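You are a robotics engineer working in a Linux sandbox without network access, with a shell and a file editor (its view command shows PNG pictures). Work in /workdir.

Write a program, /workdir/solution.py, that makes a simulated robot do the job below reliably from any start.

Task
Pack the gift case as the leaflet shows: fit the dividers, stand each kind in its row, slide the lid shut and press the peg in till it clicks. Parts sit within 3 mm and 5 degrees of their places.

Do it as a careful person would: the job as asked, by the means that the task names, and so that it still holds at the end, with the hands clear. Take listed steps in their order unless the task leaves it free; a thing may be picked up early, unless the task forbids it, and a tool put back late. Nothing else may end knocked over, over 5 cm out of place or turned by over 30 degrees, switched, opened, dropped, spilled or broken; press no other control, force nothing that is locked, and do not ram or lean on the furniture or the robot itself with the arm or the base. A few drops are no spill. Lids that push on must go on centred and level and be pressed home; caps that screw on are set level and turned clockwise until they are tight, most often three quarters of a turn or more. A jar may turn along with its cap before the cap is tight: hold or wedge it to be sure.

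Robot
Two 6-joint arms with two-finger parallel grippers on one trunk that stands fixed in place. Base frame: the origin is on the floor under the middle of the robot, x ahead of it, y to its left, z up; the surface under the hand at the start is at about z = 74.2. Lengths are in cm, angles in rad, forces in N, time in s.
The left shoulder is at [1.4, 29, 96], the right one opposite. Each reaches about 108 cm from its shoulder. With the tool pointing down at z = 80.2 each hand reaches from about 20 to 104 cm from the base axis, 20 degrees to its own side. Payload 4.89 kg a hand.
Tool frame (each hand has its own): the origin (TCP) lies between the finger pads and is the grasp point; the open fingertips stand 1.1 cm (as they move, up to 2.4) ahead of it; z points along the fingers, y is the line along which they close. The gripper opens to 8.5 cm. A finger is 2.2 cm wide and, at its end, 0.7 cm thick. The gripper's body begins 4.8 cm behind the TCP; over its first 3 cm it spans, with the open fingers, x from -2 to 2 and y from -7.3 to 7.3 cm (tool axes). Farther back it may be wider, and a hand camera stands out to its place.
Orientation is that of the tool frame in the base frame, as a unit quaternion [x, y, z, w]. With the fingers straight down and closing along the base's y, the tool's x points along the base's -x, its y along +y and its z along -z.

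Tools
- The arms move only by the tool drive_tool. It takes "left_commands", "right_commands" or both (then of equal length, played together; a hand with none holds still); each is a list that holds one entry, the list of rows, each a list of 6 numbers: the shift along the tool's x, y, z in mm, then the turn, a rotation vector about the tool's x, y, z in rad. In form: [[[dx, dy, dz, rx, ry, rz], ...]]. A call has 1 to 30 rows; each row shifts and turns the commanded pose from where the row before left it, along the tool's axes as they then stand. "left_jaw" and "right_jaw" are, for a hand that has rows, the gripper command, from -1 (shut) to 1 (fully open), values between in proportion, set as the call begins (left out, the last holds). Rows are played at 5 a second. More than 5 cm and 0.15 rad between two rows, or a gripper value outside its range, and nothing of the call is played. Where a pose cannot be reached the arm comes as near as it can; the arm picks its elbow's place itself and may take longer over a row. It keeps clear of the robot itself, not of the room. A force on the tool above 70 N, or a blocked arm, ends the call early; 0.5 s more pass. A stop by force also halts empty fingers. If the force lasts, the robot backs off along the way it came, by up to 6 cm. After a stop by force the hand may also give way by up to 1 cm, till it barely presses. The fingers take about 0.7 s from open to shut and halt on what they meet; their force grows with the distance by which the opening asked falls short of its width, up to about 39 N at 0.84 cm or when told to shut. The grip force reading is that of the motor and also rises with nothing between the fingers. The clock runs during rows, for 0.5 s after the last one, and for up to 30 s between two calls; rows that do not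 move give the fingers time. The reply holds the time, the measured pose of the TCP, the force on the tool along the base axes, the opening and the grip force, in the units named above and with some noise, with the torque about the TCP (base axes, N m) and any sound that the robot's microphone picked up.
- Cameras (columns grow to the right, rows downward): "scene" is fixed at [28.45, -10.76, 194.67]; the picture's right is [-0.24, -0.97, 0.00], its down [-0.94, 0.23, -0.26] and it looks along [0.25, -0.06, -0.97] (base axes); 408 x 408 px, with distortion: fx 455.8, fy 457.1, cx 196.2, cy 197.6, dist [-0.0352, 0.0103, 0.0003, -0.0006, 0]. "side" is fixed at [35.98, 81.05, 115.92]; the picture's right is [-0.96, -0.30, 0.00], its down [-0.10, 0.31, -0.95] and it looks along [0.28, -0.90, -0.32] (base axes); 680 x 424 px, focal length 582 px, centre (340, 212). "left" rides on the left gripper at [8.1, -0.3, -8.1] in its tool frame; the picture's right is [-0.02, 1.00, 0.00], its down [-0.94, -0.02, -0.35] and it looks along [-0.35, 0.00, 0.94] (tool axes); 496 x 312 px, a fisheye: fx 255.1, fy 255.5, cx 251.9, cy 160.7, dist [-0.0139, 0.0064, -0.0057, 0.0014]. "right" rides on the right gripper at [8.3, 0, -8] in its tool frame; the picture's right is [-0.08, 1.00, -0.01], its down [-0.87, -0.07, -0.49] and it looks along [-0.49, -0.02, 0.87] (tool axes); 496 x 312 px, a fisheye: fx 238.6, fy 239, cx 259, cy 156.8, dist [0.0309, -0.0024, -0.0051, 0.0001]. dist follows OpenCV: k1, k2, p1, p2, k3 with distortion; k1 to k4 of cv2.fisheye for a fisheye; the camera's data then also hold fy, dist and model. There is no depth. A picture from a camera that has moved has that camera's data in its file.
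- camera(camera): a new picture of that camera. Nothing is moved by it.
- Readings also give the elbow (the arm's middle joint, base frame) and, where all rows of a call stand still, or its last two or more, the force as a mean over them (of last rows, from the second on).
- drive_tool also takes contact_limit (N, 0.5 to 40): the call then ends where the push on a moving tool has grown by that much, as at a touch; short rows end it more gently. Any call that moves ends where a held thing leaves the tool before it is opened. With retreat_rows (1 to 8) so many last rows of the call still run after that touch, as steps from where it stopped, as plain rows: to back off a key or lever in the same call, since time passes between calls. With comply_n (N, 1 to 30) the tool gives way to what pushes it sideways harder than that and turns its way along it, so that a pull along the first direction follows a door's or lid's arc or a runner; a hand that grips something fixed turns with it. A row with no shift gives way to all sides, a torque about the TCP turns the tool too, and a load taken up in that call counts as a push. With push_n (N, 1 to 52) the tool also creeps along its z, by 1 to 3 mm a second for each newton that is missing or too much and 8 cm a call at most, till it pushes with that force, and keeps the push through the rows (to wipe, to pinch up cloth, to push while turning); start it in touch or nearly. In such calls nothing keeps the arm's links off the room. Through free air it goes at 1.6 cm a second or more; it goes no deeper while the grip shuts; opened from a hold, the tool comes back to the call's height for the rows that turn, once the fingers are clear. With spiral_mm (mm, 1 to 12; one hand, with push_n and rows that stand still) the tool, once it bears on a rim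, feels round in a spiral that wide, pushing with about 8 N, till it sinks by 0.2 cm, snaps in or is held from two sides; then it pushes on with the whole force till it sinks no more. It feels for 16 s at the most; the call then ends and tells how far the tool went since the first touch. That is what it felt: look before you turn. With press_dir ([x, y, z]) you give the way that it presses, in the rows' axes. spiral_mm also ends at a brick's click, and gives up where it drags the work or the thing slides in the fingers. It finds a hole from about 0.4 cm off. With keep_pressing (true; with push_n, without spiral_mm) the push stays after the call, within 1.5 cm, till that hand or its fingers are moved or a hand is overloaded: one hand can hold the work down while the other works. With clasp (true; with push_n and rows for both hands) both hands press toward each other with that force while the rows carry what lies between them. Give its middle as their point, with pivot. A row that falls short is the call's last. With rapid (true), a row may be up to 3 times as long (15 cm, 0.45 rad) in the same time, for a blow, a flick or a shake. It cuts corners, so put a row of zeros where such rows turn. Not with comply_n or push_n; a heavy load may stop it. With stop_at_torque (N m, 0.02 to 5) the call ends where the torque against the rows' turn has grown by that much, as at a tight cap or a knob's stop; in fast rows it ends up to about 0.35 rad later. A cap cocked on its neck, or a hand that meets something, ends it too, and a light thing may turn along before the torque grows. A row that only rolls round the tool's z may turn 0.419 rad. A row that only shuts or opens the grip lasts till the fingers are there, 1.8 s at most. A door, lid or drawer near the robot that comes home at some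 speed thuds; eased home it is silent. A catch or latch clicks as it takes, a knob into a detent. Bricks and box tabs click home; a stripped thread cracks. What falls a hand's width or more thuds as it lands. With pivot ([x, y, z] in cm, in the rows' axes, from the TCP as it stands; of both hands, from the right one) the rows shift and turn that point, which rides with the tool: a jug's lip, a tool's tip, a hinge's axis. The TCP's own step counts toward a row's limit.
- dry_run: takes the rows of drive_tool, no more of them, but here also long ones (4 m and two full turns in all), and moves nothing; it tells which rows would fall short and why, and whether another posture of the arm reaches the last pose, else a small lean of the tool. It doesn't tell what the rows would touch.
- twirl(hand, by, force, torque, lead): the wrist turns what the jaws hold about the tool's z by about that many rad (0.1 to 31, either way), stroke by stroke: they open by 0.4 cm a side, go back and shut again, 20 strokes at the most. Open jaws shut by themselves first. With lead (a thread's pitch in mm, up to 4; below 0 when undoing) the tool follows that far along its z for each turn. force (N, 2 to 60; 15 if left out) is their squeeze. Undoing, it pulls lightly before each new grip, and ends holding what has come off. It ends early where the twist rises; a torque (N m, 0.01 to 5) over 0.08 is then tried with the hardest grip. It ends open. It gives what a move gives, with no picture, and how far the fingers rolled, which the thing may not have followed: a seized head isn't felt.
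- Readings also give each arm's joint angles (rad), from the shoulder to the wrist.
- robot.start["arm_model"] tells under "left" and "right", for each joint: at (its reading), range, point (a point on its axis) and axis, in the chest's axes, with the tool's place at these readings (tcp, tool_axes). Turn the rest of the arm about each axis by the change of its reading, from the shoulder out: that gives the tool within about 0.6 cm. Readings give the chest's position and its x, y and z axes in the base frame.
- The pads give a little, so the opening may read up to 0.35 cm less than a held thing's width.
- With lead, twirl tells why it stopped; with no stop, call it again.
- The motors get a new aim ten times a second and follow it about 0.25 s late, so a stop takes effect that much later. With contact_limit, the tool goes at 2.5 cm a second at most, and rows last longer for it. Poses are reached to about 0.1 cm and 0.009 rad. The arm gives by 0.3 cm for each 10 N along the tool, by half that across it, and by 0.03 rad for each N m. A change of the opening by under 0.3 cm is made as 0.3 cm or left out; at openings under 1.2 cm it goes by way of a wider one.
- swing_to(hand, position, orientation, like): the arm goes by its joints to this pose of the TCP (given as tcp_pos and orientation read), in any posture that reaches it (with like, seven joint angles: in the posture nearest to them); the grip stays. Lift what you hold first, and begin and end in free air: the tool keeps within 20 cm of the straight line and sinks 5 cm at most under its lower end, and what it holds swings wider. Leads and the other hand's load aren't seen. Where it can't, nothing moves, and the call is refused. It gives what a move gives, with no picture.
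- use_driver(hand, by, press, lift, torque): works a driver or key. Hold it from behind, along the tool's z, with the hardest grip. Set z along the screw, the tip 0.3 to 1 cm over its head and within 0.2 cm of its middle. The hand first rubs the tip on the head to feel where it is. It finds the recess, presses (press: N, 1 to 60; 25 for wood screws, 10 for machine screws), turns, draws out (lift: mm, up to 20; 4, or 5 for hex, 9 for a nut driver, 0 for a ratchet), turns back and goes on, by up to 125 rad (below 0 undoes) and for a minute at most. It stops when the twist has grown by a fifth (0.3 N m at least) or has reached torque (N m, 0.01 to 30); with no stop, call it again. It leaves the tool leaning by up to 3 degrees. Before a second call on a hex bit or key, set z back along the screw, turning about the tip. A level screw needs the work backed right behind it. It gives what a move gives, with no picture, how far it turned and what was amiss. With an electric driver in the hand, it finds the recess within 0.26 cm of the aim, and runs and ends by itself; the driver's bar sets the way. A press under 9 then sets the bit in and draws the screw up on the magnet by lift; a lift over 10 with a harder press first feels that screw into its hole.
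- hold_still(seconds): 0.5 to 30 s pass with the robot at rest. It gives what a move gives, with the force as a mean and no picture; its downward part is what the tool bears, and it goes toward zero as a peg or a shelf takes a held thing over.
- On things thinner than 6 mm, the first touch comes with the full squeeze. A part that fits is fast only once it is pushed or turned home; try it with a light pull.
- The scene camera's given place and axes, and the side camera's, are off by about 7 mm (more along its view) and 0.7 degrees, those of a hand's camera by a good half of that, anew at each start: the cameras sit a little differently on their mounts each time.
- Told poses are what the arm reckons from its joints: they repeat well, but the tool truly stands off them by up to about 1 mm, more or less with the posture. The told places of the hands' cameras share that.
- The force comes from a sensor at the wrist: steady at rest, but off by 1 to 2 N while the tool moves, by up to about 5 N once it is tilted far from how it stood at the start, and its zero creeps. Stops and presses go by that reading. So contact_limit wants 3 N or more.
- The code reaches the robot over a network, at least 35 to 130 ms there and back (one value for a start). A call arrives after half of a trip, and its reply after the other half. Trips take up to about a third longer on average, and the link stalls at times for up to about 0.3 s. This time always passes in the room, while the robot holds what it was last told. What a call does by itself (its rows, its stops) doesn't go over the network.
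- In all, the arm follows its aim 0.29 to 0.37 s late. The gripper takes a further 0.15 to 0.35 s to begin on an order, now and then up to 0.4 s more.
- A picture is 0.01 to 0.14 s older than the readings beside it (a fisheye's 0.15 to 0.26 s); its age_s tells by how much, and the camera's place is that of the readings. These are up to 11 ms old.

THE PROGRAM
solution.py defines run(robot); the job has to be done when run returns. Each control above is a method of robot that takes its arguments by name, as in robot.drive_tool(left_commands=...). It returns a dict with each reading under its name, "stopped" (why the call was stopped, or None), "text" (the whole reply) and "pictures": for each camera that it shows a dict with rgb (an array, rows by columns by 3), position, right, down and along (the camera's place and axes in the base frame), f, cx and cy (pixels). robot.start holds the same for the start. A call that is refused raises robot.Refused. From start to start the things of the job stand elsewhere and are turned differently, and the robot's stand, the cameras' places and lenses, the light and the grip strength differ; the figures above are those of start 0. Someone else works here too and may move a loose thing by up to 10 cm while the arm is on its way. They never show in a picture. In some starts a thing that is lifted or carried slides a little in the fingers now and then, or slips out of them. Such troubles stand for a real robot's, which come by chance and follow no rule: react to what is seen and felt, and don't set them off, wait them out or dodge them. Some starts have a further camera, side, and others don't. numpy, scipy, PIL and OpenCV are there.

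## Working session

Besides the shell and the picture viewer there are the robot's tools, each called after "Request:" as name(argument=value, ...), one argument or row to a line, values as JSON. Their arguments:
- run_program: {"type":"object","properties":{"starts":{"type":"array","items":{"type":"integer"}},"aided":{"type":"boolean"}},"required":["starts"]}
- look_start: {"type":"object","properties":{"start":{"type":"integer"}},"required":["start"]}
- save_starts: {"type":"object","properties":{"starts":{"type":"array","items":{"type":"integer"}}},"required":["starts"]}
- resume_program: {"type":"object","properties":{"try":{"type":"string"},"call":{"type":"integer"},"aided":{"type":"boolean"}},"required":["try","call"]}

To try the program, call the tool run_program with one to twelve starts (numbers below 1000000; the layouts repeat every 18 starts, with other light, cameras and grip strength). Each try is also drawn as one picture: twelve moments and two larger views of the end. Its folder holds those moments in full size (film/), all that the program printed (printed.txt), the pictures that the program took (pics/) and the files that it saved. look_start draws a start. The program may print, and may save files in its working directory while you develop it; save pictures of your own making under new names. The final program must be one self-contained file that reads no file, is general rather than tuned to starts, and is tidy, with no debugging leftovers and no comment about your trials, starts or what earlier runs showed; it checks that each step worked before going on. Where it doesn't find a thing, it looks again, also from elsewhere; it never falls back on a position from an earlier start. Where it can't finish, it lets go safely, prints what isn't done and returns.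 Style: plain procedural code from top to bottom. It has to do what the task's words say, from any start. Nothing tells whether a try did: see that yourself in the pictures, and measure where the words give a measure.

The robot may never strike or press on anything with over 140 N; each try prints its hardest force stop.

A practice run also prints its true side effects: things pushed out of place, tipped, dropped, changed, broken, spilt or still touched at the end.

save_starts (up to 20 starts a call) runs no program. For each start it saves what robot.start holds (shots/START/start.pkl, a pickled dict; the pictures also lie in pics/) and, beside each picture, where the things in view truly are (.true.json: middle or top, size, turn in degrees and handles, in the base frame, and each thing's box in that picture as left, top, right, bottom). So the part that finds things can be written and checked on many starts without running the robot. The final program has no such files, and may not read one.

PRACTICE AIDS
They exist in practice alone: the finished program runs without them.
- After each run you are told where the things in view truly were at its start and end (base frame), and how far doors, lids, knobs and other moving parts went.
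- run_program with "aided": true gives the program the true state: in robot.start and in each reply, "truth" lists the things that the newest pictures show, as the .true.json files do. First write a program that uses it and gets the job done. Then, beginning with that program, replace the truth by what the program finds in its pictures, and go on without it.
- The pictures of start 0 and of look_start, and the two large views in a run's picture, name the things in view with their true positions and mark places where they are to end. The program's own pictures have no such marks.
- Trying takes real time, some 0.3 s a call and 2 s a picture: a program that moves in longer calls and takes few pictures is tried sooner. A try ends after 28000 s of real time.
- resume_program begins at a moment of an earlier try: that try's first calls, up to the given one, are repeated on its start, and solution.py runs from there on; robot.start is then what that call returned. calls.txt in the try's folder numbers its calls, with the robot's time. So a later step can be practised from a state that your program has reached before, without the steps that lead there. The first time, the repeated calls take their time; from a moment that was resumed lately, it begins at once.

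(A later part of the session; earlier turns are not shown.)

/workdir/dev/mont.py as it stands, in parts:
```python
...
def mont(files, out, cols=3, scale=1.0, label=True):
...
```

```bash
cd /workdir && cat dev/src/10_core.py && cat solution.py | tail -120
```

```text
"""Packs the gift case: dividers, three rows of goods, sliding lid, locking peg.

Lengths are in cm and angles in rad. A pose is a 4 x 4 matrix in the base frame.
"""
from types import SimpleNamespace

import cv2
import numpy as np
from scipy.ndimage import map_coordinates
from scipy.optimize import least_squares
from scipy.spatial import ConvexHull
from scipy.spatial.transform import Rotation

HANDS = ("left", "right")
SIDE = {"left": 1.0, "right": -1.0}
OTHER = {"left": "right", "right": "left"}
FULL_OPENING = 8.52
FINGERS_DOWN = np.diag([-1.0, 1.0, -1.0, 1.0])

# What the program knows at the moment: the robot, its last readings and the things on the table.
now = SimpleNamespace()


class Trouble(Exception):
    """A step did not work out."""


# ---------------------------------------------------------------- poses

def shift(x=0.0, y=0.0, z=0.0):
    pose = np.eye(4)
    pose[:3, 3] = x, y, z
    return pose


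def turn(x=0.0, y=0.0, z=0.0):
    pose = np.eye(4)
    pose[:3, :3] = cv2.Rodrigues(np.array([x, y, z], float))[0]
    return pose


def inverse(pose):
    return np.linalg.inv(pose)


def apply(pose, points):
    return np.asarray(points, float) @ pose[:3, :3].T + pose[:3, 3]


def length(vector):
    return np.linalg.norm(vector, axis=-1)


def unit(vector):
    return vector / np.maximum(length(vector), 1e-12)[..., None]


def wrap(angle):
    return (angle + np.pi) % (2 * np.pi) - np.pi


def heading(pose):
    return np.arctan2(pose[1, 0], pose[0, 0])


def rotation_of(pose):
    return Rotation.from_matrix(pose[:3, :3]).as_rotvec()


def tilt_of(pose):
    return np.arccos(np.clip(pose[2, 2], -1, 1))


def at_height(pose, z):
    return shift(z=z - pose[2, 3]) @ pose


def swing(start, end):
    """The shortest rotation vector that takes one unit vector to another."""
    axis = np.cross(start, end)
    return unit(axis) * np.arctan2(length(axis), np.dot(start, end))


# ---------------------------------------------------------------- arms

UPPER_ARM, FOREARM, WRIST_OFFSET, WRIST_LINK, TOOL_LENGTH = 42.5, 39.2, 13.4, 10.0, 24.2


def posture(hand, poses):
    """Elbow-up inverse kinematics for one pose or a stack of them; spare is the reach left over."""
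    side, base = SIDE[hand], now.shoulder[hand]
    along = poses[..., :3, 2]
    wrist = poses[..., :3, 3] - TOOL_LENGTH * along
    out = wrist - base
    bearing = np.arctan2(out[..., 1], out[..., 0])
    bearing = bearing + side * np.arcsin(WRIST_OFFSET / np.maximum(length(out[..., :2]), WRIST_OFFSET))
    normal = np.stack([-np.sin(bearing), np.cos(bearing), 0 * bearing], -1)
    link = unit(np.cross(along, normal))
    knuckle = wrist - WRIST_LINK * link
    forearm_end = knuckle + side * WRIST_OFFSET * normal
    span = length(forearm_end - base)
    line = unit(forearm_end - base)
    ahead = np.minimum((span ** 2 + UPPER_ARM ** 2 - FOREARM ** 2) / (2 * span), UPPER_ARM)[..., None]
    elbow = base + line * ahead + np.cross(line, normal) * np.sqrt(UPPER_ARM ** 2 - ahead ** 2)
    roll = np.arctan2(-(poses[..., :3, 1] * link).sum(-1), -(poses[..., :3, 0] * link).sum(-1))
    spare = UPPER_ARM + FOREARM - span
    sound = (span > 20) & (abs(roll) < 2.98) & (abs((along * normal).sum(-1)) < 0.9) & (abs(bearing) < 1.9)
    return SimpleNamespace(spare=np.where(sound, spare, -99.0), yaw=bearing + roll, roll=roll,
                           wrist=wrist, knuckle=knuckle, forearm_end=forearm_end, elbow=elbow)


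def reaches(hand, poses, spare=0.5):
    return posture(hand, poses).spare > spare


def tool(hand):
    pose = shift(*now.reply[hand + "_tcp_pos"])
    pose[:3, :3] = Rotation.from_quat(now.reply[hand + "_orientation"]).as_matrix()
    return pose


def opening(hand):
    return now.reply[hand + "_width"]


def force(hand):
    return np.array(now.reply.get(hand + "_mean force", now.reply[hand + "_wrist_force"]))


def torque(hand):
    return np.array(now.reply[hand + "_torque"])


def coordinates(hand, pose):
    """Place, lean and yaw of a tool pose; the yaw is counted the way the wrist has to turn to get there."""
    lean = swing([0, 0, -1.0], pose[:3, 2])
    yaw = heading(turn(*-lean) @ pose @ FINGERS_DOWN)
    wound = posture(hand, pose).yaw
    return np.r_[pose[:3, 3], lean[:2], wound + wrap(yaw - wound)]


def between(hand, start, end, step):
    """Poses from start (left out) to end, a row's worth apart."""
    a, b = coordinates(hand, start), coordinates(hand, end)
    count = int(max(1, np.ceil(length((b - a)[:3]) / step), np.ceil(length((b - a)[3:]) / 0.145)))
    while True:
        poses = [shift(*c[:3]) @ turn(*c[3:5]) @ turn(z=c[5]) @ FINGERS_DOWN for c in np.linspace(a, b, count + 1)]
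        if max(length(rotation_of(inverse(p) @ q)) for p, q in zip(poses, poses[1:])) < min(0.148, 0.06 * step):
            return poses[1:]
        count += 1 + count // 10


def drive(hand, rows, **options):
    now.reply = now.robot.drive_tool(**{hand + "_commands": [np.asarray(rows, float).tolist()]}, **options)
    return now.reply["stopped"]


def move(hand, *goals, step=4.5, rest=0, width=None, **options):
    """Takes the tool through the goals in straight lines. Returns why it stopped early, or None."""
    poses = [now.aim[hand]]
    for goal in goals:
        poses += between(hand, poses[-1], goal, step) + [goal]
    poses = poses[:-1] + [goals[-1]] * rest
    steps = [inverse(p) @ q for p, q in zip(poses, poses[1:])]
    rows = [np.r_[10 * s[:3, 3], rotation_of(s)] for s in steps]
    if width is not None:
        options[hand + "_jaw"] = float(np.clip(2 * width / FULL_OPENING - 1, -1, 1))
    stopped = None
    while rows and not stopped:
        stopped = drive(hand, rows[:30], **options)
        rows = rows[30:]
    # The commanded pose is not reported: it is tracked here, and drawn toward the measured one.
    error = inverse(goals[-1]) @ tool(hand)
    if stopped or length(error[:3, 3]) > 0.3 or length(rotation_of(error)) > 0.025:
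        now.aim[hand] = tool(hand)
    else:
        now.aim[hand] = goals[-1] @ shift(*0.35 * error[:3, 3]) @ turn(*0.35 * rotation_of(error))
    return stopped


def set_opening(hand, width):
    drive(hand, [[0] * 6], **{hand + "_jaw": float(np.clip(2 * width / FULL_OPENING - 1, -1, 1))})
    return opening(hand)


def begin(robot):
    vars(now).clear()
    now.robot, now.reply = robot, robot.start
    chest = np.array(robot.start["chest position"])
    now.shoulder = {hand: chest + robot.start["arm_model"][hand]["point"][0] for hand in HANDS}
    now.aim = {hand: tool(hand) for hand in HANDS}

    return SimpleNamespace(spare=np.where(sound, spare, -99.0), yaw=bearing + roll, roll=roll,
                           wrist=wrist, knuckle=knuckle, forearm_end=forearm_end, elbow=elbow)


def reaches(hand, poses, spare=0.5):
    return posture(hand, poses).spare > spare


def tool(hand):
    pose = shift(*now.reply[hand + "_tcp_pos"])
    pose[:3, :3] = Rotation.from_quat(now.reply[hand + "_orientation"]).as_matrix()
    return pose


def opening(hand):
    return now.reply[hand + "_width"]


def force(hand):
    return np.array(now.reply.get(hand + "_mean force", now.reply[hand + "_wrist_force"]))


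def torque(hand):
    return np.array(now.reply[hand + "_torque"])


def coordinates(hand, pose):
    """Place, lean and yaw of a tool pose; the yaw is counted the way the wrist has to turn to get there."""
    lean = swing([0, 0, -1.0], pose[:3, 2])
    yaw = heading(turn(*-lean) @ pose @ FINGERS_DOWN)
    wound = posture(hand, pose).yaw
    return np.r_[pose[:3, 3], lean[:2], wound + wrap(yaw - wound)]


def between(hand, start, end, step):
    """Poses from start (left out) to end, a row's worth apart."""
    a, b = coordinates(hand, start), coordinates(hand, end)
    count = int(max(1, np.ceil(length((b - a)[:3]) / step), np.ceil(length((b - a)[3:]) / 0.145)))
    while True:
        poses = [shift(*c[:3]) @ turn(*c[3:5]) @ turn(z=c[5]) @ FINGERS_DOWN for c in np.linspace(a, b, count + 1)]
        if max(length(rotation_of(inverse(p) @ q)) for p, q in zip(poses, poses[1:])) < min(0.148, 0.06 * step):
            return poses[1:]
        count += 1 + count // 10


def drive(hand, rows, **options):
    now.reply = now.robot.drive_tool(**{hand + "_commands": [np.asarray(rows, float).tolist()]}, **options)
    return now.reply["stopped"]


def move(hand, *goals, step=4.5, rest=0, width=None, **options):
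    """Takes the tool through the goals in straight lines. Returns why it stopped early, or None."""
    poses = [now.aim[hand]]
    for goal in goals:
        poses += between(hand, poses[-1], goal, step) + [goal]
    poses = poses[:-1] + [goals[-1]] * rest
    steps = [inverse(p) @ q for p, q in zip(poses, poses[1:])]
    rows = [np.r_[10 * s[:3, 3], rotation_of(s)] for s in steps]
    if width is not None:
        options[hand + "_jaw"] = float(np.clip(2 * width / FULL_OPENING - 1, -1, 1))
    stopped = None
    while rows and not stopped:
        stopped = drive(hand, rows[:30], **options)
        rows = rows[30:]
    # The commanded pose is not reported: it is tracked here, and drawn toward the measured one.
    error = inverse(goals[-1]) @ tool(hand)
    if stopped or length(error[:3, 3]) > 0.3 or length(rotation_of(error)) > 0.025:
        now.aim[hand] = tool(hand)
    else:
        now.aim[hand] = goals[-1] @ shift(*0.35 * error[:3, 3]) @ turn(*0.35 * rotation_of(error))
    return stopped


def set_opening(hand, width):
    drive(hand, [[0] * 6], **{hand + "_jaw": float(np.clip(2 * width / FULL_OPENING - 1, -1, 1))})
    return opening(hand)


def begin(robot):
    vars(now).clear()
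    now.robot, now.reply = robot, robot.start
    chest = np.array(robot.start["chest position"])
    now.shoulder = {hand: chest + robot.start["arm_model"][hand]["point"][0] for hand in HANDS}
    now.aim = {hand: tool(hand) for hand in HANDS}


import pickle
PICS=[]
def snap(c,tag):
    r=now.robot.camera(camera=c); P=dict(r['pictures'][c]); P.update(cam=c,tag=tag,last={k:v for k,v in now.reply.items() if k not in('pictures','text','truth')},truth=r.get('truth'))
    PICS.append(P); return r
def look(h,p,D,yaw,lean,tag,x=0,absolute=False,width=None):
    p=np.array(p,float); out=p-now.shoulder[h]; b=np.arctan2(out[1],out[0])
    for extra in np.arange(0,1.0-max(lean,0),.1):
        T=shift(*p)@turn(z=b)@turn(y=-lean-extra)@turn(z=yaw-b*absolute)@FINGERS_DOWN@shift(x,0,-D)
        if reaches(h,T,1.0) and T[2,3]>now.z+14.5-8*(tag in('lid2','peg2','rack2')):
            move(h,T,width=width,rest=1); snap(h,tag); return True
    print('no view',h,tag)
def run(robot):
    begin(robot)
    park=lambda h: move(h,shift(34,36*SIDE[h],114)@FINGERS_DOWN,width=9)
    for h in HANDS: park(h)
    TR={}
    for c in ('scene','left','right'):
        for t in snap(c,'survey')['truth']: TR[t['name'],tuple(t['centre'])]=t
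    get=lambda n:[t for k,t in TR.items() if n in k[0]]
    case=get('case')[0]; now.z=case['foot_top_z'][0]; top=lambda t:[*t['centre'][:2],t['foot_top_z'][1]]
    for h in HANDS:
        for yaw,lean,D in [(0,0,19),(1.4,-.2,13),(0,.6,16),(-1.4,-.2,13)]: look(h,top(case),D,yaw,lean,'case',2)
        for n in ('bottle','jar','tin'):
            t=min(get(n),key=lambda t:length(np.array(t['centre'])-now.shoulder[h]-[65,0,0]))
            look(h,top(t),8,0,0,n)
        if h=='left':
            d=get('divider'); look(h,np.mean([top(t) for t in d],0),14,0,0,'rack')
            look(h,top(d[0]),11,np.radians(d[0]['yaw']%180-180),0,'rack1',absolute=True,x=2)
        else:
            look(h,top(get('lid')[0]),17,0,0,'lid',2)
            if get('peg'): look(h,top(get('peg')[0]),13,0,0,'peg')
        park(h)
    pickle.dump(dict(pics=PICS,truth=list(TR.values()),start={k:v for k,v in robot.start.items()}),open('pics.pkl','wb'))
```

```bash
cd /workdir && cat dev/meas.py dev/m1.py dev/tr.py dev/mont.py; python3 - <<'E'
import pickle
d=pickle.load(open('runs/006_start0/pics.pkl','rb'))
for i,p in enumerate(d['pics']): print(i,p['cam'],p['tag'],[round(x,1) for x in p['position']])
for t in d['truth']: print(t)
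print(d['pics'][0].keys())
E
```

```text
import numpy as np, cv2, pickle
from scipy.spatial.transform import Rotation as Rot
from scipy.optimize import least_squares
from scipy.ndimage import map_coordinates
def cam(P,fix):
    R=np.c_[P['right'],P['down'],P['along']]
    return P['position']+R@fix[:3], R@Rot.from_rotvec(fix[3:]).as_matrix()
def proj(P,X,fix):
    c,R=cam(P,fix); q=(X-c)@R
    r=np.hypot(q[...,0],q[...,1])+1e-12; th=np.arctan2(r,q[...,2]); k=P['dist']
    d=th*(1+k[0]*th**2+k[1]*th**4+k[2]*th**6+k[3]*th**8)/r
    return np.stack([P['cx']+P['f']*d*q[...,0],P['cy']+P['fy']*d*q[...,1]],-1)
def ray(P,uv,fix):
    c,R=cam(P,fix); x=(uv[0]-P['cx'])/P['f']; y=(uv[1]-P['cy'])/P['fy']; td=np.hypot(x,y); th=td;k=P['dist']
    for _ in range(10): th=td/(1+k[0]*th**2+k[1]*th**4+k[2]*th**6+k[3]*th**8)
    return c,R@np.array([x/td*np.sin(th),y/td*np.sin(th),np.cos(th)])
def hidden(c,X,boxes):
    d=c-X; h=np.zeros(len(X),bool)
    for lo,hi in boxes:
        lo=np.array(lo)+.03; hi=np.array(hi)-.03
        with np.errstate(all='ignore'):
            a=(lo-X)/d; b=(hi-X)/d
        t0=np.minimum(a,b).max(1); t1=np.maximum(a,b).min(1)
        h|=(t1>np.maximum(t0,0))&(t0<1)
    return h
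def rect(P,fix,o,u,v,ur,vr,res):
    U,V=np.meshgrid(np.arange(ur[0],ur[1],res),np.arange(vr[1],vr[0],-res))
    uv=proj(P,o+U[...,None]*u+V[...,None]*v,fix).astype(np.float32)
    im=cv2.remap(P['rgb'][...,::-1].copy(),uv[...,0],uv[...,1],cv2.INTER_CUBIC)
    for a in range(int(np.ceil(ur[0])),int(ur[1])+1):
        x=int(round((a-ur[0])/res)); cv2.putText(im,str(a),(x-4,10),0,.35,(0,0,255))
        for b in range(int(np.ceil(vr[0])),int(vr[1])+1):
            y=int(round((vr[1]-b)/res)); cv2.drawMarker(im,(x,y),(255,0,0),cv2.MARKER_CROSS,5)
            cv2.putText(im,str(b),(0,y+4),0,.35,(0,0,255))
    return im
import sys; sys.path.insert(0,'dev')
from meas import *
PI=pickle.load(open('runs/003_start1/pics.pkl','rb'))
V=[PI[i] for i in range(13)]
names='x y z yaw xi xc xo yi yo hl bloom'.split()
def edges(g):
    xi,xc,xo,yi,yo,hl=g
    E=[((-xc,-yo,0),(xo,-yo,0)),((xo,yo,0),(-xc,yo,0)),((-xc,yo,0),(-xc,-yo,0)),((xi,-yi,0),(-xi,-yi,0)),((-xi,yi,0),(xi,yi,0)),((-xi,-yi,0),(-xi,yi,0)),((xo,-yi,-hl),(xo,yi,-hl)),((xi,yi,-hl),(xi,-yi,-hl))]
    X=[];N=[]
    for a,b in E:
        a=np.array(a);b=np.array(b);t=np.linspace(.04,.96,40)[:,None]
        X.append(a+(b-a)*t); d=(b-a)/np.linalg.norm(b-a); N.append(np.tile(d,(40,1)))
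    return np.vstack(X),np.vstack(N)
def world(p):
    X,T=edges(p[4:10]); R=Rot.from_euler('z',p[3]).as_matrix()
    return X@R.T+p[:3],T@R.T
p=np.r_[67.5,7.2,85.7,-np.pi/2,10.6,12.0,12.5,9.65,11.05,1.5,0,np.zeros(6)]
for it,rng in enumerate([9,7,5,4,3,2,2,2]):
    obs=[]
    X,T=world(p); R=Rot.from_euler('z',p[3]).as_matrix(); xi,xc,xo,yi,yo,hl=p[4:10]
    boxes=[((-xc,-yo,-11),(xo,-yi,0)),((-xc,yi,-11),(xo,yo,0)),((-xc,-yo,-11),(-xi,yo,0)),((xi,-yo,-11),(xo,yo,-hl))]
    for P in V:
        uv=proj(P,X,p[11:]); t=proj(P,X+.01*T,p[11:])-uv; t/=np.linalg.norm(t,axis=1)[:,None]; n=np.c_[t[:,1],-t[:,0]]
        s=np.arange(-rng-1,rng+1.01,.25); q=uv[:,None]+n[:,None]*s[:,None]
        I=cv2.GaussianBlur(P['rgb'].astype(float),(0,0),.6); I=I[...,0]
        pr=map_coordinates(I,[q[...,1],q[...,0]],order=3,mode='nearest')
        g=pr[:,4:]-pr[:,:-4]; ss=s[2:-2]; k=g[:,1:-1].argmax(1)+1; i=np.arange(len(k))
        a,b,c=g[i,k-1],g[i,k],g[i,k+1]; off=ss[k]+.25*.5*(a-c)/(a-2*b+c-1e-9)
        ok=(b>8)&(b>=a)&(b>=c)&(pr.min(1)>40)&(uv[:,0]>6)&(uv[:,0]<490)&(uv[:,1]>6)&(uv[:,1]<306)&~hidden((cam(P,p[11:])[0]-p[:3])@R,(X-p[:3])@R,boxes)
        obs.append((ok,(uv+n*off[:,None])[ok],n[ok]))
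    def res(p,split=False):
        X,T=world(p)
        r=[((proj(P,X[ok],p[11:])-m)*n).sum(1)-p[10] for P,(ok,m,n) in zip(V,obs)]
        return r if split else np.concatenate(r+[p[11:14]/.4*.3,p[14:]/.007*.3])
    o=least_squares(res,p,loss='cauchy',f_scale=max(.25,rng/8)); p=o.x
    print(rng,len(o.fun),np.median(abs(o.fun)).round(3))
print(dict(zip(names,p.round(3).tolist())),p[11:].round(4))
print([(len(r),float(np.median(abs(r)).round(2))) for r in res(p,True)])
np.save('dev/p1.npy',p)
import json,pickle,sys,os
def truth(s):
    T={}
    for c in ['scene','left','right','side']:
        f=f'/workdir/shots/{s}/pics/000_{c}.true.json'
        if os.path.exists(f):
          for t in json.load(open(f))['things']:
            T[(t['name'],tuple(t['centre']))]=t
    return T
if __name__=='__main__':
  for s in map(int,sys.argv[1:]):
    T=truth(s)
    d=pickle.load(open(f'shots/{s}/start.pkl','rb'))
    print('--',s,len(T),d['left_tcp_pos'],d['right_tcp_pos'],list(d['pictures']), d['pictures']['scene']['position'], d['pictures']['scene']['rgb'].shape,d['pictures']['left']['rgb'].shape)
    seen=set()
    for k,t in sorted(T.items()):
        if any(w in k[0] for w in ['jar','tin','bottle','divider']):
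            if k[0] not in seen: print('  ',t['name'],t['size'],[kk[1][:2] for kk in T if kk[0]==k[0]],t['yaw'])
            seen.add(k[0])
        else: print('  ',t['name'],t['centre'],t['size'],t['yaw'],t['tilt'],t['foot_top_z'])
import cv2, numpy as np, sys
def mont(files, out, cols=3, scale=1.0, label=True):
    ims=[]
    for f in files:
        im=cv2.imread(f) if isinstance(f,str) else f
        if im is None: continue
        im=cv2.resize(im,None,fx=scale,fy=scale,interpolation=cv2.INTER_CUBIC)
        if label and isinstance(f,str): cv2.putText(im,f[-34:],(3,14),0,0.45,(0,255,255),1)
        ims.append(im)
    h=max(i.shape[0] for i in ims); w=max(i.shape[1] for i in ims)
    rows=(len(ims)+cols-1)//cols
    M=np.zeros((rows*h,cols*w,3),np.uint8)
    for k,i in enumerate(ims): M[k//cols*h:k//cols*h+i.shape[0],k%cols*w:k%cols*w+i.shape[1]]=i
    cv2.imwrite(out,M)
if __name__=='__main__':
    mont(sys.argv[4:],sys.argv[1],int(sys.argv[2]),float(sys.argv[3]))
0 scene survey [np.float64(28.4), np.float64(-10.8), np.float64(194.7)]
1 left survey [np.float64(26.0), np.float64(35.5), np.float64(122.1)]
2 right survey [np.float64(25.7), np.float64(-36.0), np.float64(122.0)]
3 left case [np.float64(59.3), np.float64(-10.6), np.float64(111.7)]
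4 left case [np.float64(59.4), np.float64(-23.9), np.float64(107.0)]
5 left case [np.float64(52.8), np.float64(-4.4), np.float64(100.3)]
6 left case [np.float64(72.5), np.float64(-9.3), np.float64(106.8)]
7 left bottle [np.float64(47.8), np.float64(14.3), np.float64(99.2)]
8 left jar [np.float64(55.8), np.float64(3.5), np.float64(98.6)]
9 left tin [np.float64(48.8), np.float64(26.4), np.float64(98.7)]
10 left rack [np.float64(70.1), np.float64(13.5), np.float64(102.3)]
11 left rack1 [np.float64(77.7), np.float64(22.2), np.float64(99.2)]
12 right case [np.float64(59.0), np.float64(-22.7), np.float64(112.8)]
13 right case [np.float64(74.4), np.float64(-27.8), np.float64(106.8)]
14 right case [np.float64(48.0), np.float64(-26.7), np.float64(100.0)]
15 right case [np.float64(67.6), np.float64(-8.8), np.float64(106.8)]
16 right bottle [np.float64(48.5), np.float64(-40.8), np.float64(99.1)]
17 right jar [np.float64(39.9), np.float64(-28.6), np.float64(98.5)]
18 right tin [np.float64(42.0), np.float64(-13.2), np.float64(98.5)]
19 right lid [np.float64(63.6), np.float64(-54.1), np.float64(102.2)]
20 right peg [np.float64(55.9), np.float64(-39.0), np.float64(97.2)]
{'name': 'pine gift case', 'centre': [68.7, -19.2, 80.1], 'size': [25.5, 22.9, 11.8], 'yaw': -174.0, 'tilt': 0, 'foot_top_z': [74.2, 86.0]}
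{'name': 'long divider', 'centre': [72.9, 13.4, 77.5], 'size': [21.8, 0.3, 5.3], 'yaw': 59.0, 'tilt': 0, 'foot_top_z': [74.9, 80.2]}
{'name': 'short divider', 'centre': [79.1, 9.7, 77.5], 'size': [19.8, 0.3, 5.3], 'yaw': 59.0, 'tilt': 0, 'foot_top_z': [74.9, 80.2]}
{'name': 'long divider', 'centre': [76.0, 11.6, 77.5], 'size': [21.8, 0.3, 5.3], 'yaw': 59.0, 'tilt': 0, 'foot_top_z': [74.9, 80.2]}
{'name': 'short divider', 'centre': [82.2, 7.8, 77.5], 'size': [19.8, 0.3, 5.3], 'yaw': 59.0, 'tilt': 0, 'foot_top_z': [74.9, 80.2]}
{'name': 'small oil bottle', 'centre': [56.7, -40.6, 78.7], 'size': [5.1, 5.1, 8.9], 'yaw': -120.0, 'tilt': 0, 'foot_top_z': [74.2, 83.1]}
{'name': 'small oil bottle', 'centre': [54.6, 10.3, 78.7], 'size': [5.1, 5.1, 8.9], 'yaw': -176.0, 'tilt': 0, 'foot_top_z': [74.2, 83.1]}
{'name': 'small oil bottle', 'centre': [49.4, -60.1, 78.7], 'size': [5.1, 5.1, 8.9], 'yaw': -92.0, 'tilt': 0, 'foot_top_z': [74.2, 83.1]}
{'name': 'small honey jar', 'centre': [47.7, -25.6, 78.4], 'size': [5.1, 5.1, 8.4], 'yaw': 116.0, 'tilt': 0, 'foot_top_z': [74.2, 82.6]}
{'name': 'small honey jar', 'centre': [62.3, -1.0, 78.4], 'size': [5.1, 5.1, 8.4], 'yaw': -65.0, 'tilt': 0, 'foot_top_z': [74.2, 82.6]}
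{'name': 'small honey jar', 'centre': [49.3, 2.5, 78.4], 'size': [5.1, 5.1, 8.4], 'yaw': -4.0, 'tilt': 0, 'foot_top_z': [74.2, 82.6]}
{'name': 'round paprika tin', 'centre': [62.3, 11.6, 78.4], 'size': [5.1, 5.1, 8.4], 'yaw': -122.0, 'tilt': 0, 'foot_top_z': [74.2, 82.6]}
{'name': 'round paprika tin', 'centre': [48.4, -8.0, 78.4], 'size': [5.1, 5.1, 8.4], 'yaw': 81.0, 'tilt': 0, 'foot_top_z': [74.2, 82.6]}
{'name': 'round paprika tin', 'centre': [56.5, 24.1, 78.4], 'size': [5.1, 5.1, 8.4], 'yaw': -169.0, 'tilt': 0, 'foot_top_z': [74.2, 82.6]}
{'name': 'sliding lid', 'centre': [73.6, -56.2, 75.7], 'size': [24.1, 21.2, 3.0], 'yaw': 161.0, 'tilt': 0, 'foot_top_z': [74.2, 77.2]}
{'name': 'red locking peg', 'centre': [64.1, -38.5, 75.2], 'size': [1.9, 1.9, 3.8], 'yaw': -110.0, 'tilt': 92, 'foot_top_z': [74.0, 76.3]}
dict_keys(['position', 'right', 'down', 'along', 'f', 'cx', 'cy', 'fy', 'dist', 'model', 'age_s', 'rgb', 'cam', 'tag', 'last', 'truth'])
```

View /workdir/start0/pics/000_scene.png

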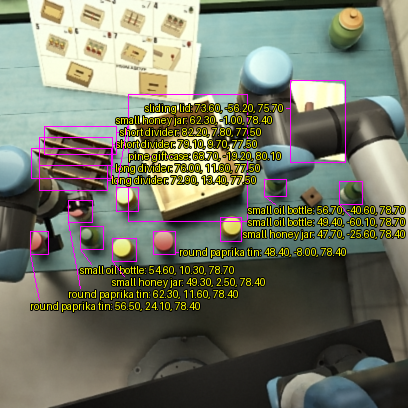

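```bash
cd /workdir && cat > dev/data.py <<'E'
import pickle,glob
RUNS={int(p.split('start')[1])%18:p for p in sorted(glob.glob('/workdir/runs/00[67]_start*'))}
def load(l): return pickle.load(open(RUNS[l]+'/pics.pkl','rb'))
E
python3 - <<'E'
import sys; sys.path.insert(0,'dev')
from data import *; from mont import *
for part in (0,1):
    ims=[]
    for l in range(9*part,9*part+9):
        d=load(l); im=d['pics'][0]['rgb'][...,::-1].copy(); print(l,im.shape,d['pics'][0]['position'].round(0),round(d['pics'][0]['f'])); im=cv2.resize(im,None,fx=1.3,fy=1.3,interpolation=cv2.INTER_CUBIC); cv2.putText(im,str(l),(5,20),0,.7,(0,255,255),2); ims.append(im)
    mont(ims,f'v/sv{part}.png',3,1)
E
```

```text
0 (408, 408, 3) [ 28. -11. 195.] 456
1 (408, 408, 3) [ 27.   3. 192.] 391
2 (408, 408, 3) [ 91.  -0. 196.] 329
3 (408, 408, 3) [ 33.  15. 190.] 339
4 (408, 408, 3) [ 46. -25. 188.] 337
5 (408, 408, 3) [ 50.  10. 191.] 366
6 (408, 408, 3) [ 39.   8. 188.] 475
7 (408, 408, 3) [ 41. -35. 187.] 416
8 (408, 408, 3) [ 42. -12. 195.] 377
9 (408, 408, 3) [ 44.  -5. 196.] 385
10 (408, 408, 3) [ 46. -25. 191.] 359
11 (408, 408, 3) [ 44. -16. 192.] 377
12 (408, 408, 3) [ 83.  -8. 198.] 307
13 (408, 408, 3) [ 56.   2. 197.] 389
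14 (408, 408, 3) [ 97.   2. 186.] 361
15 (408, 408, 3) [ 87. -18. 199.] 386
16 (408, 408, 3) [ 55. -28. 197.] 392
17 (408, 408, 3) [ 82.   3. 198.] 302
```

View /workdir/v/sv0.png

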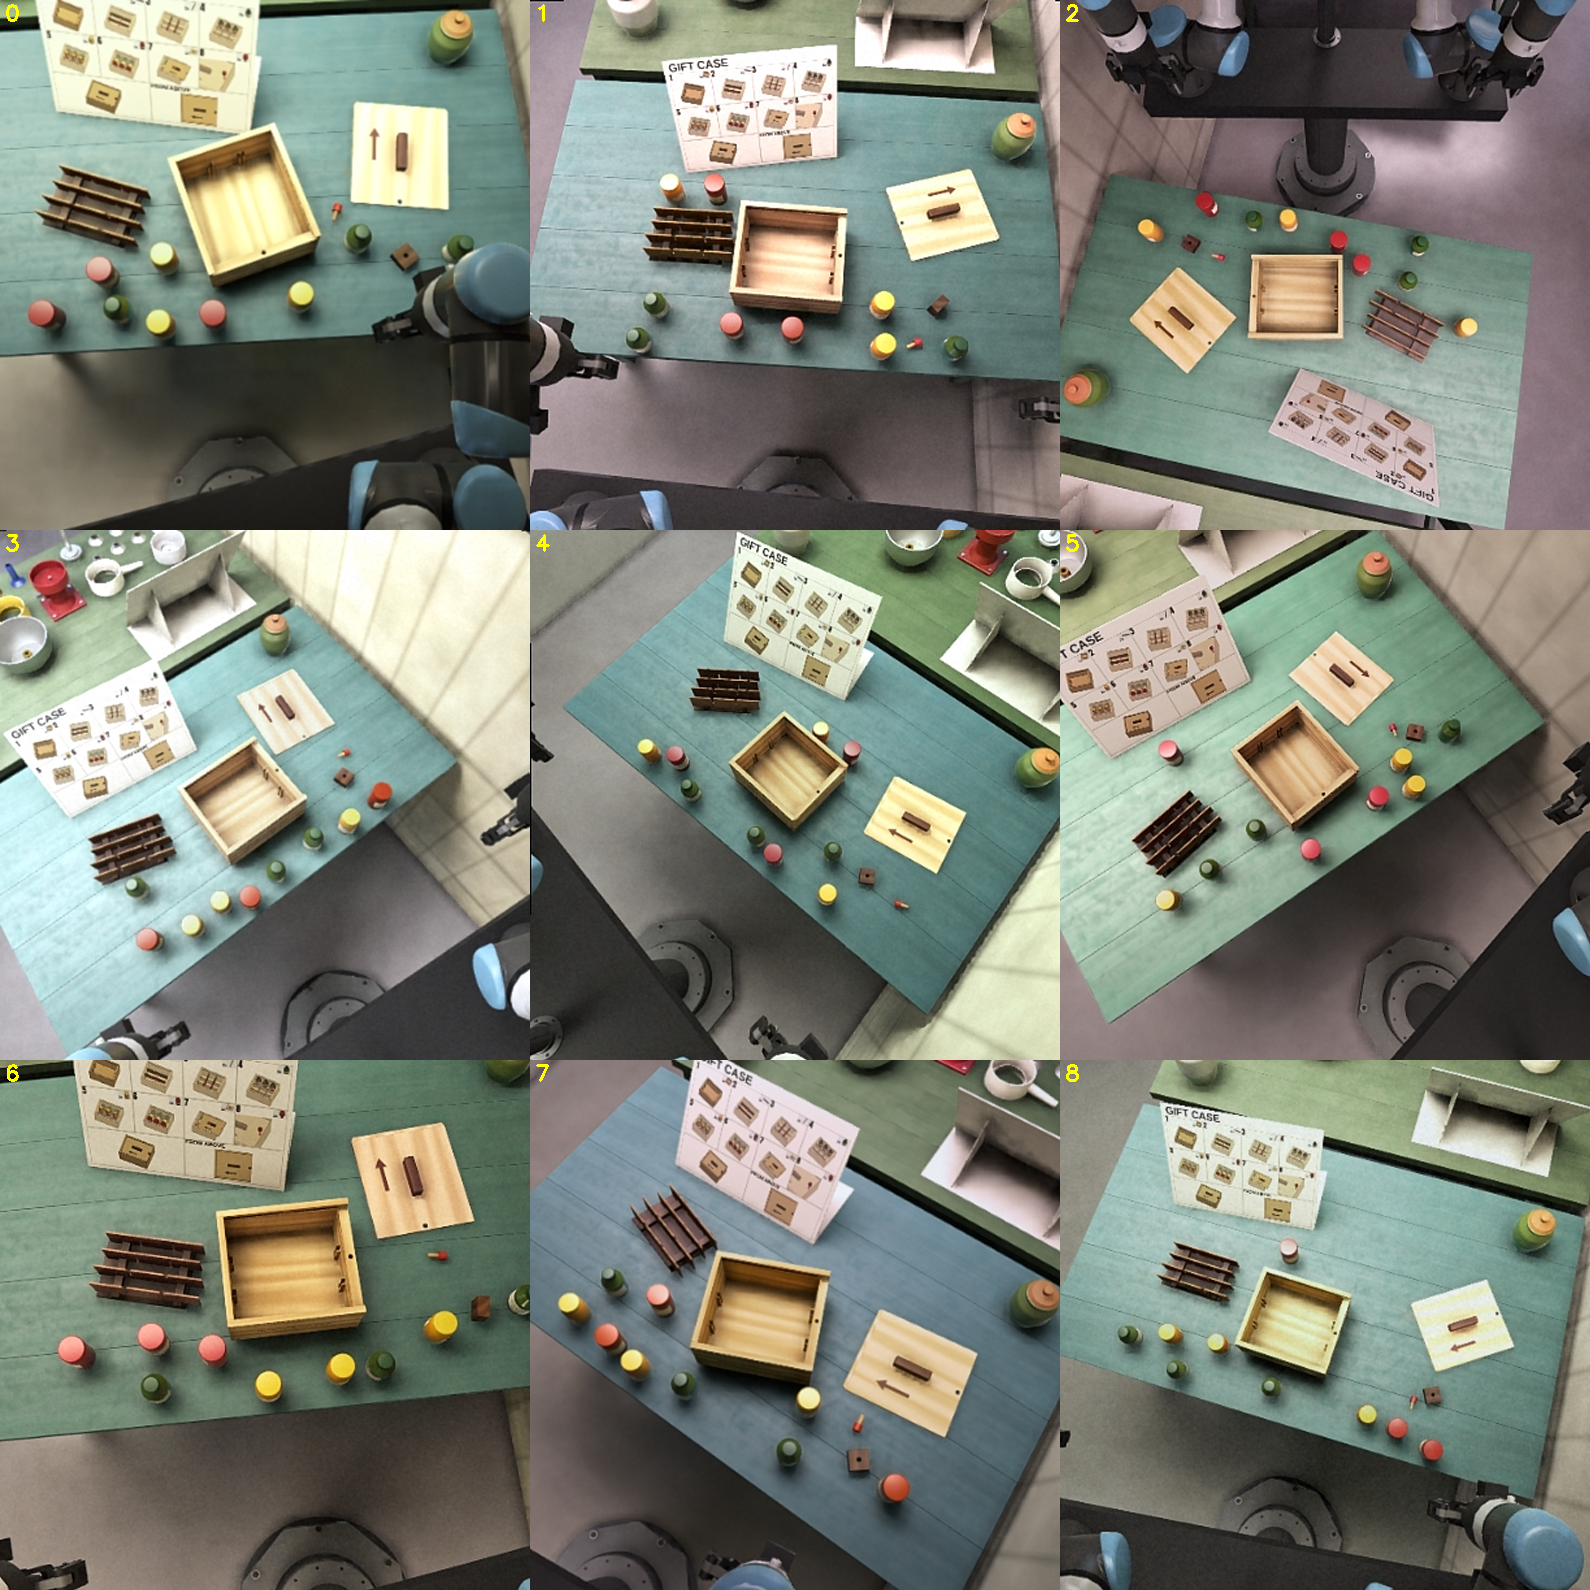

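View /workdir/v/sv1.png

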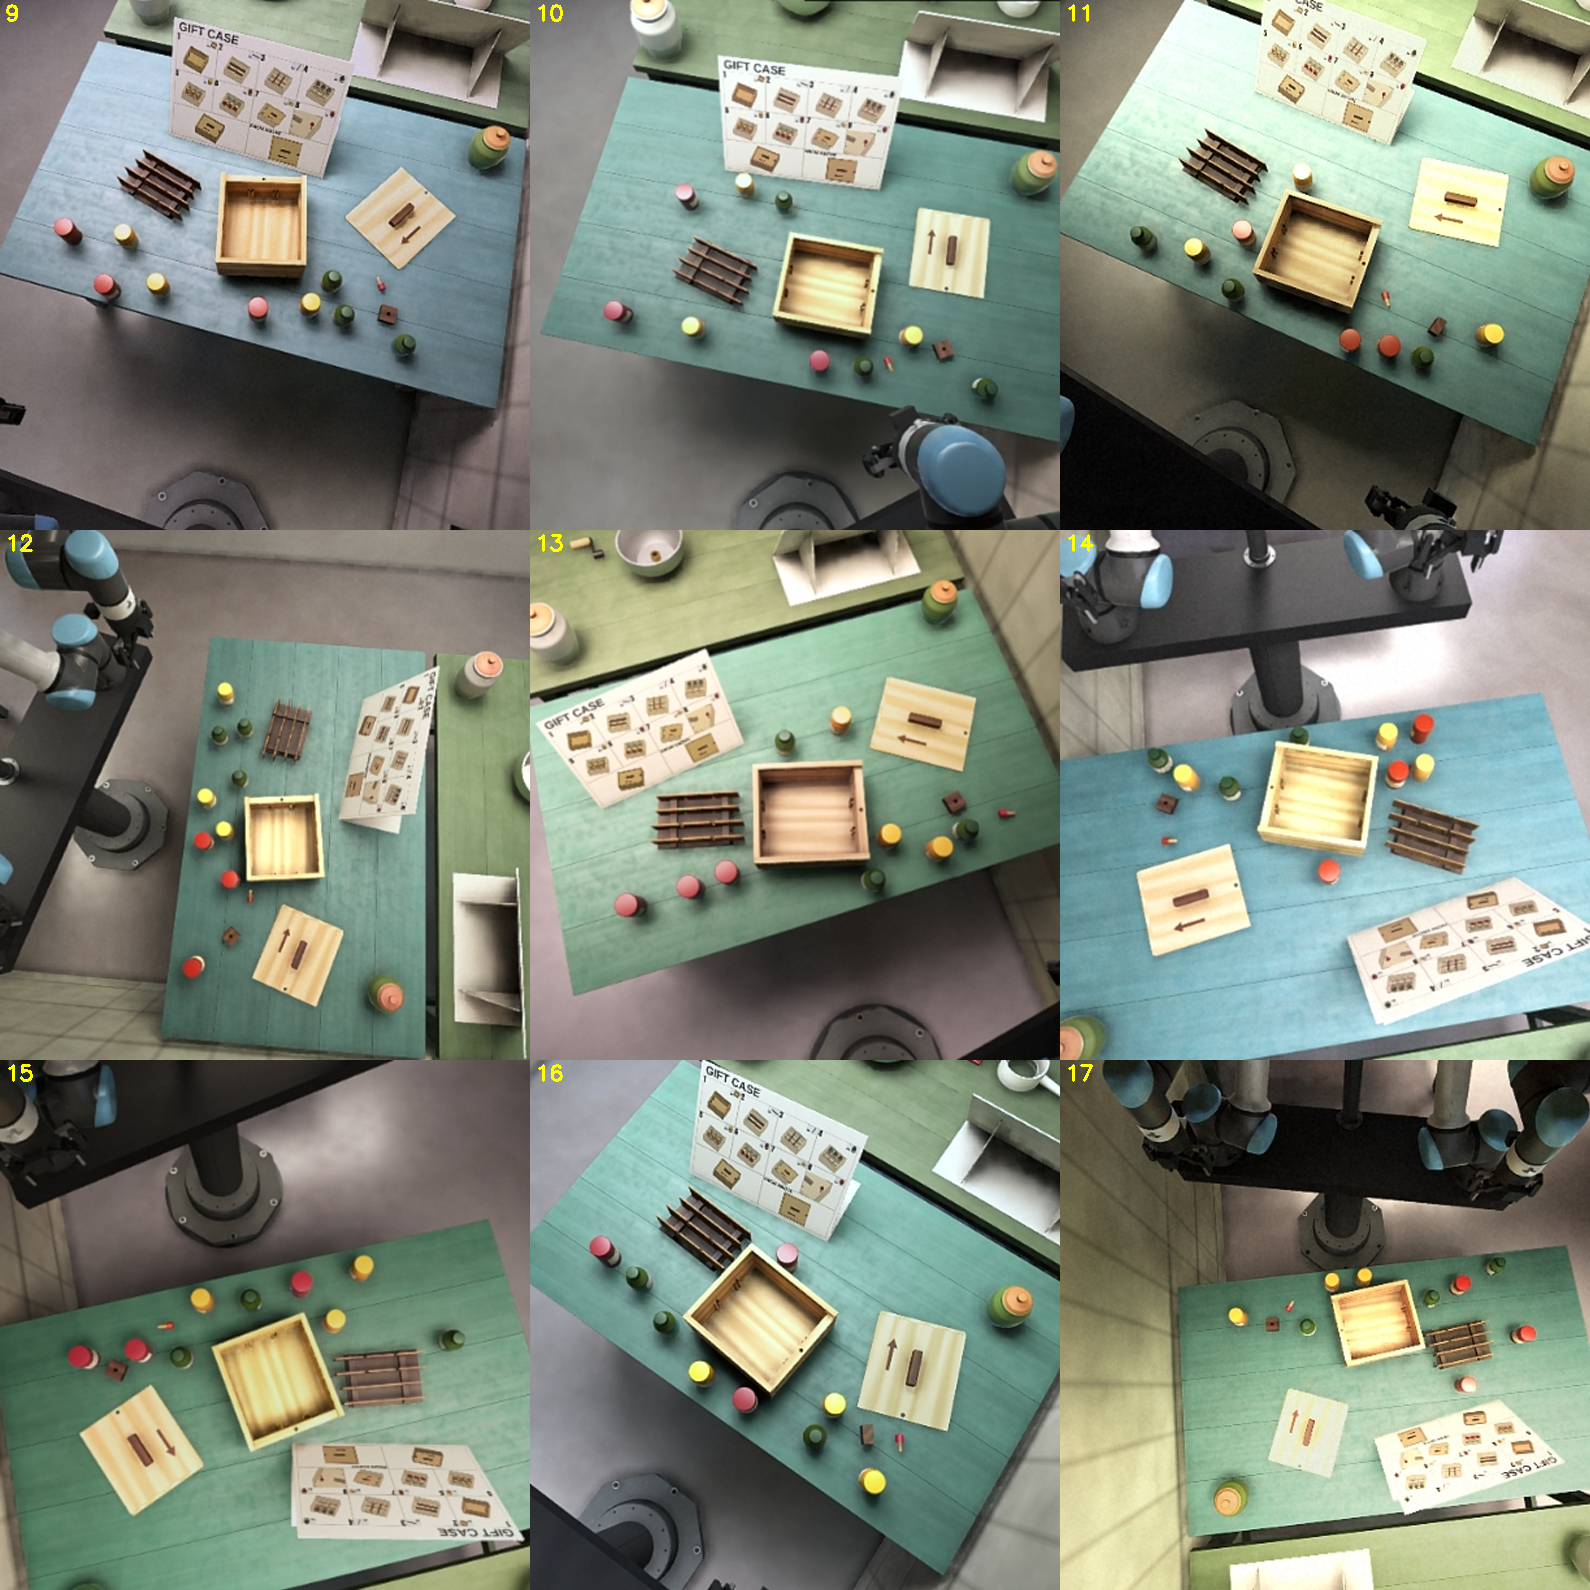

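```bash
cd /workdir && python3 - <<'E'
import sys; sys.path.insert(0,'dev')
from data import *; from mont import *
d=load(9); ims=[]
for p in d['pics'][1:]:
    im=p['rgb'][...,::-1].copy(); cv2.putText(im,p['cam']+' '+p['tag'],(5,20),0,.6,(0,255,255),2); ims.append(im)
mont(ims,'v/h9.png',4,.8)
E
```

```text
(no output)
```

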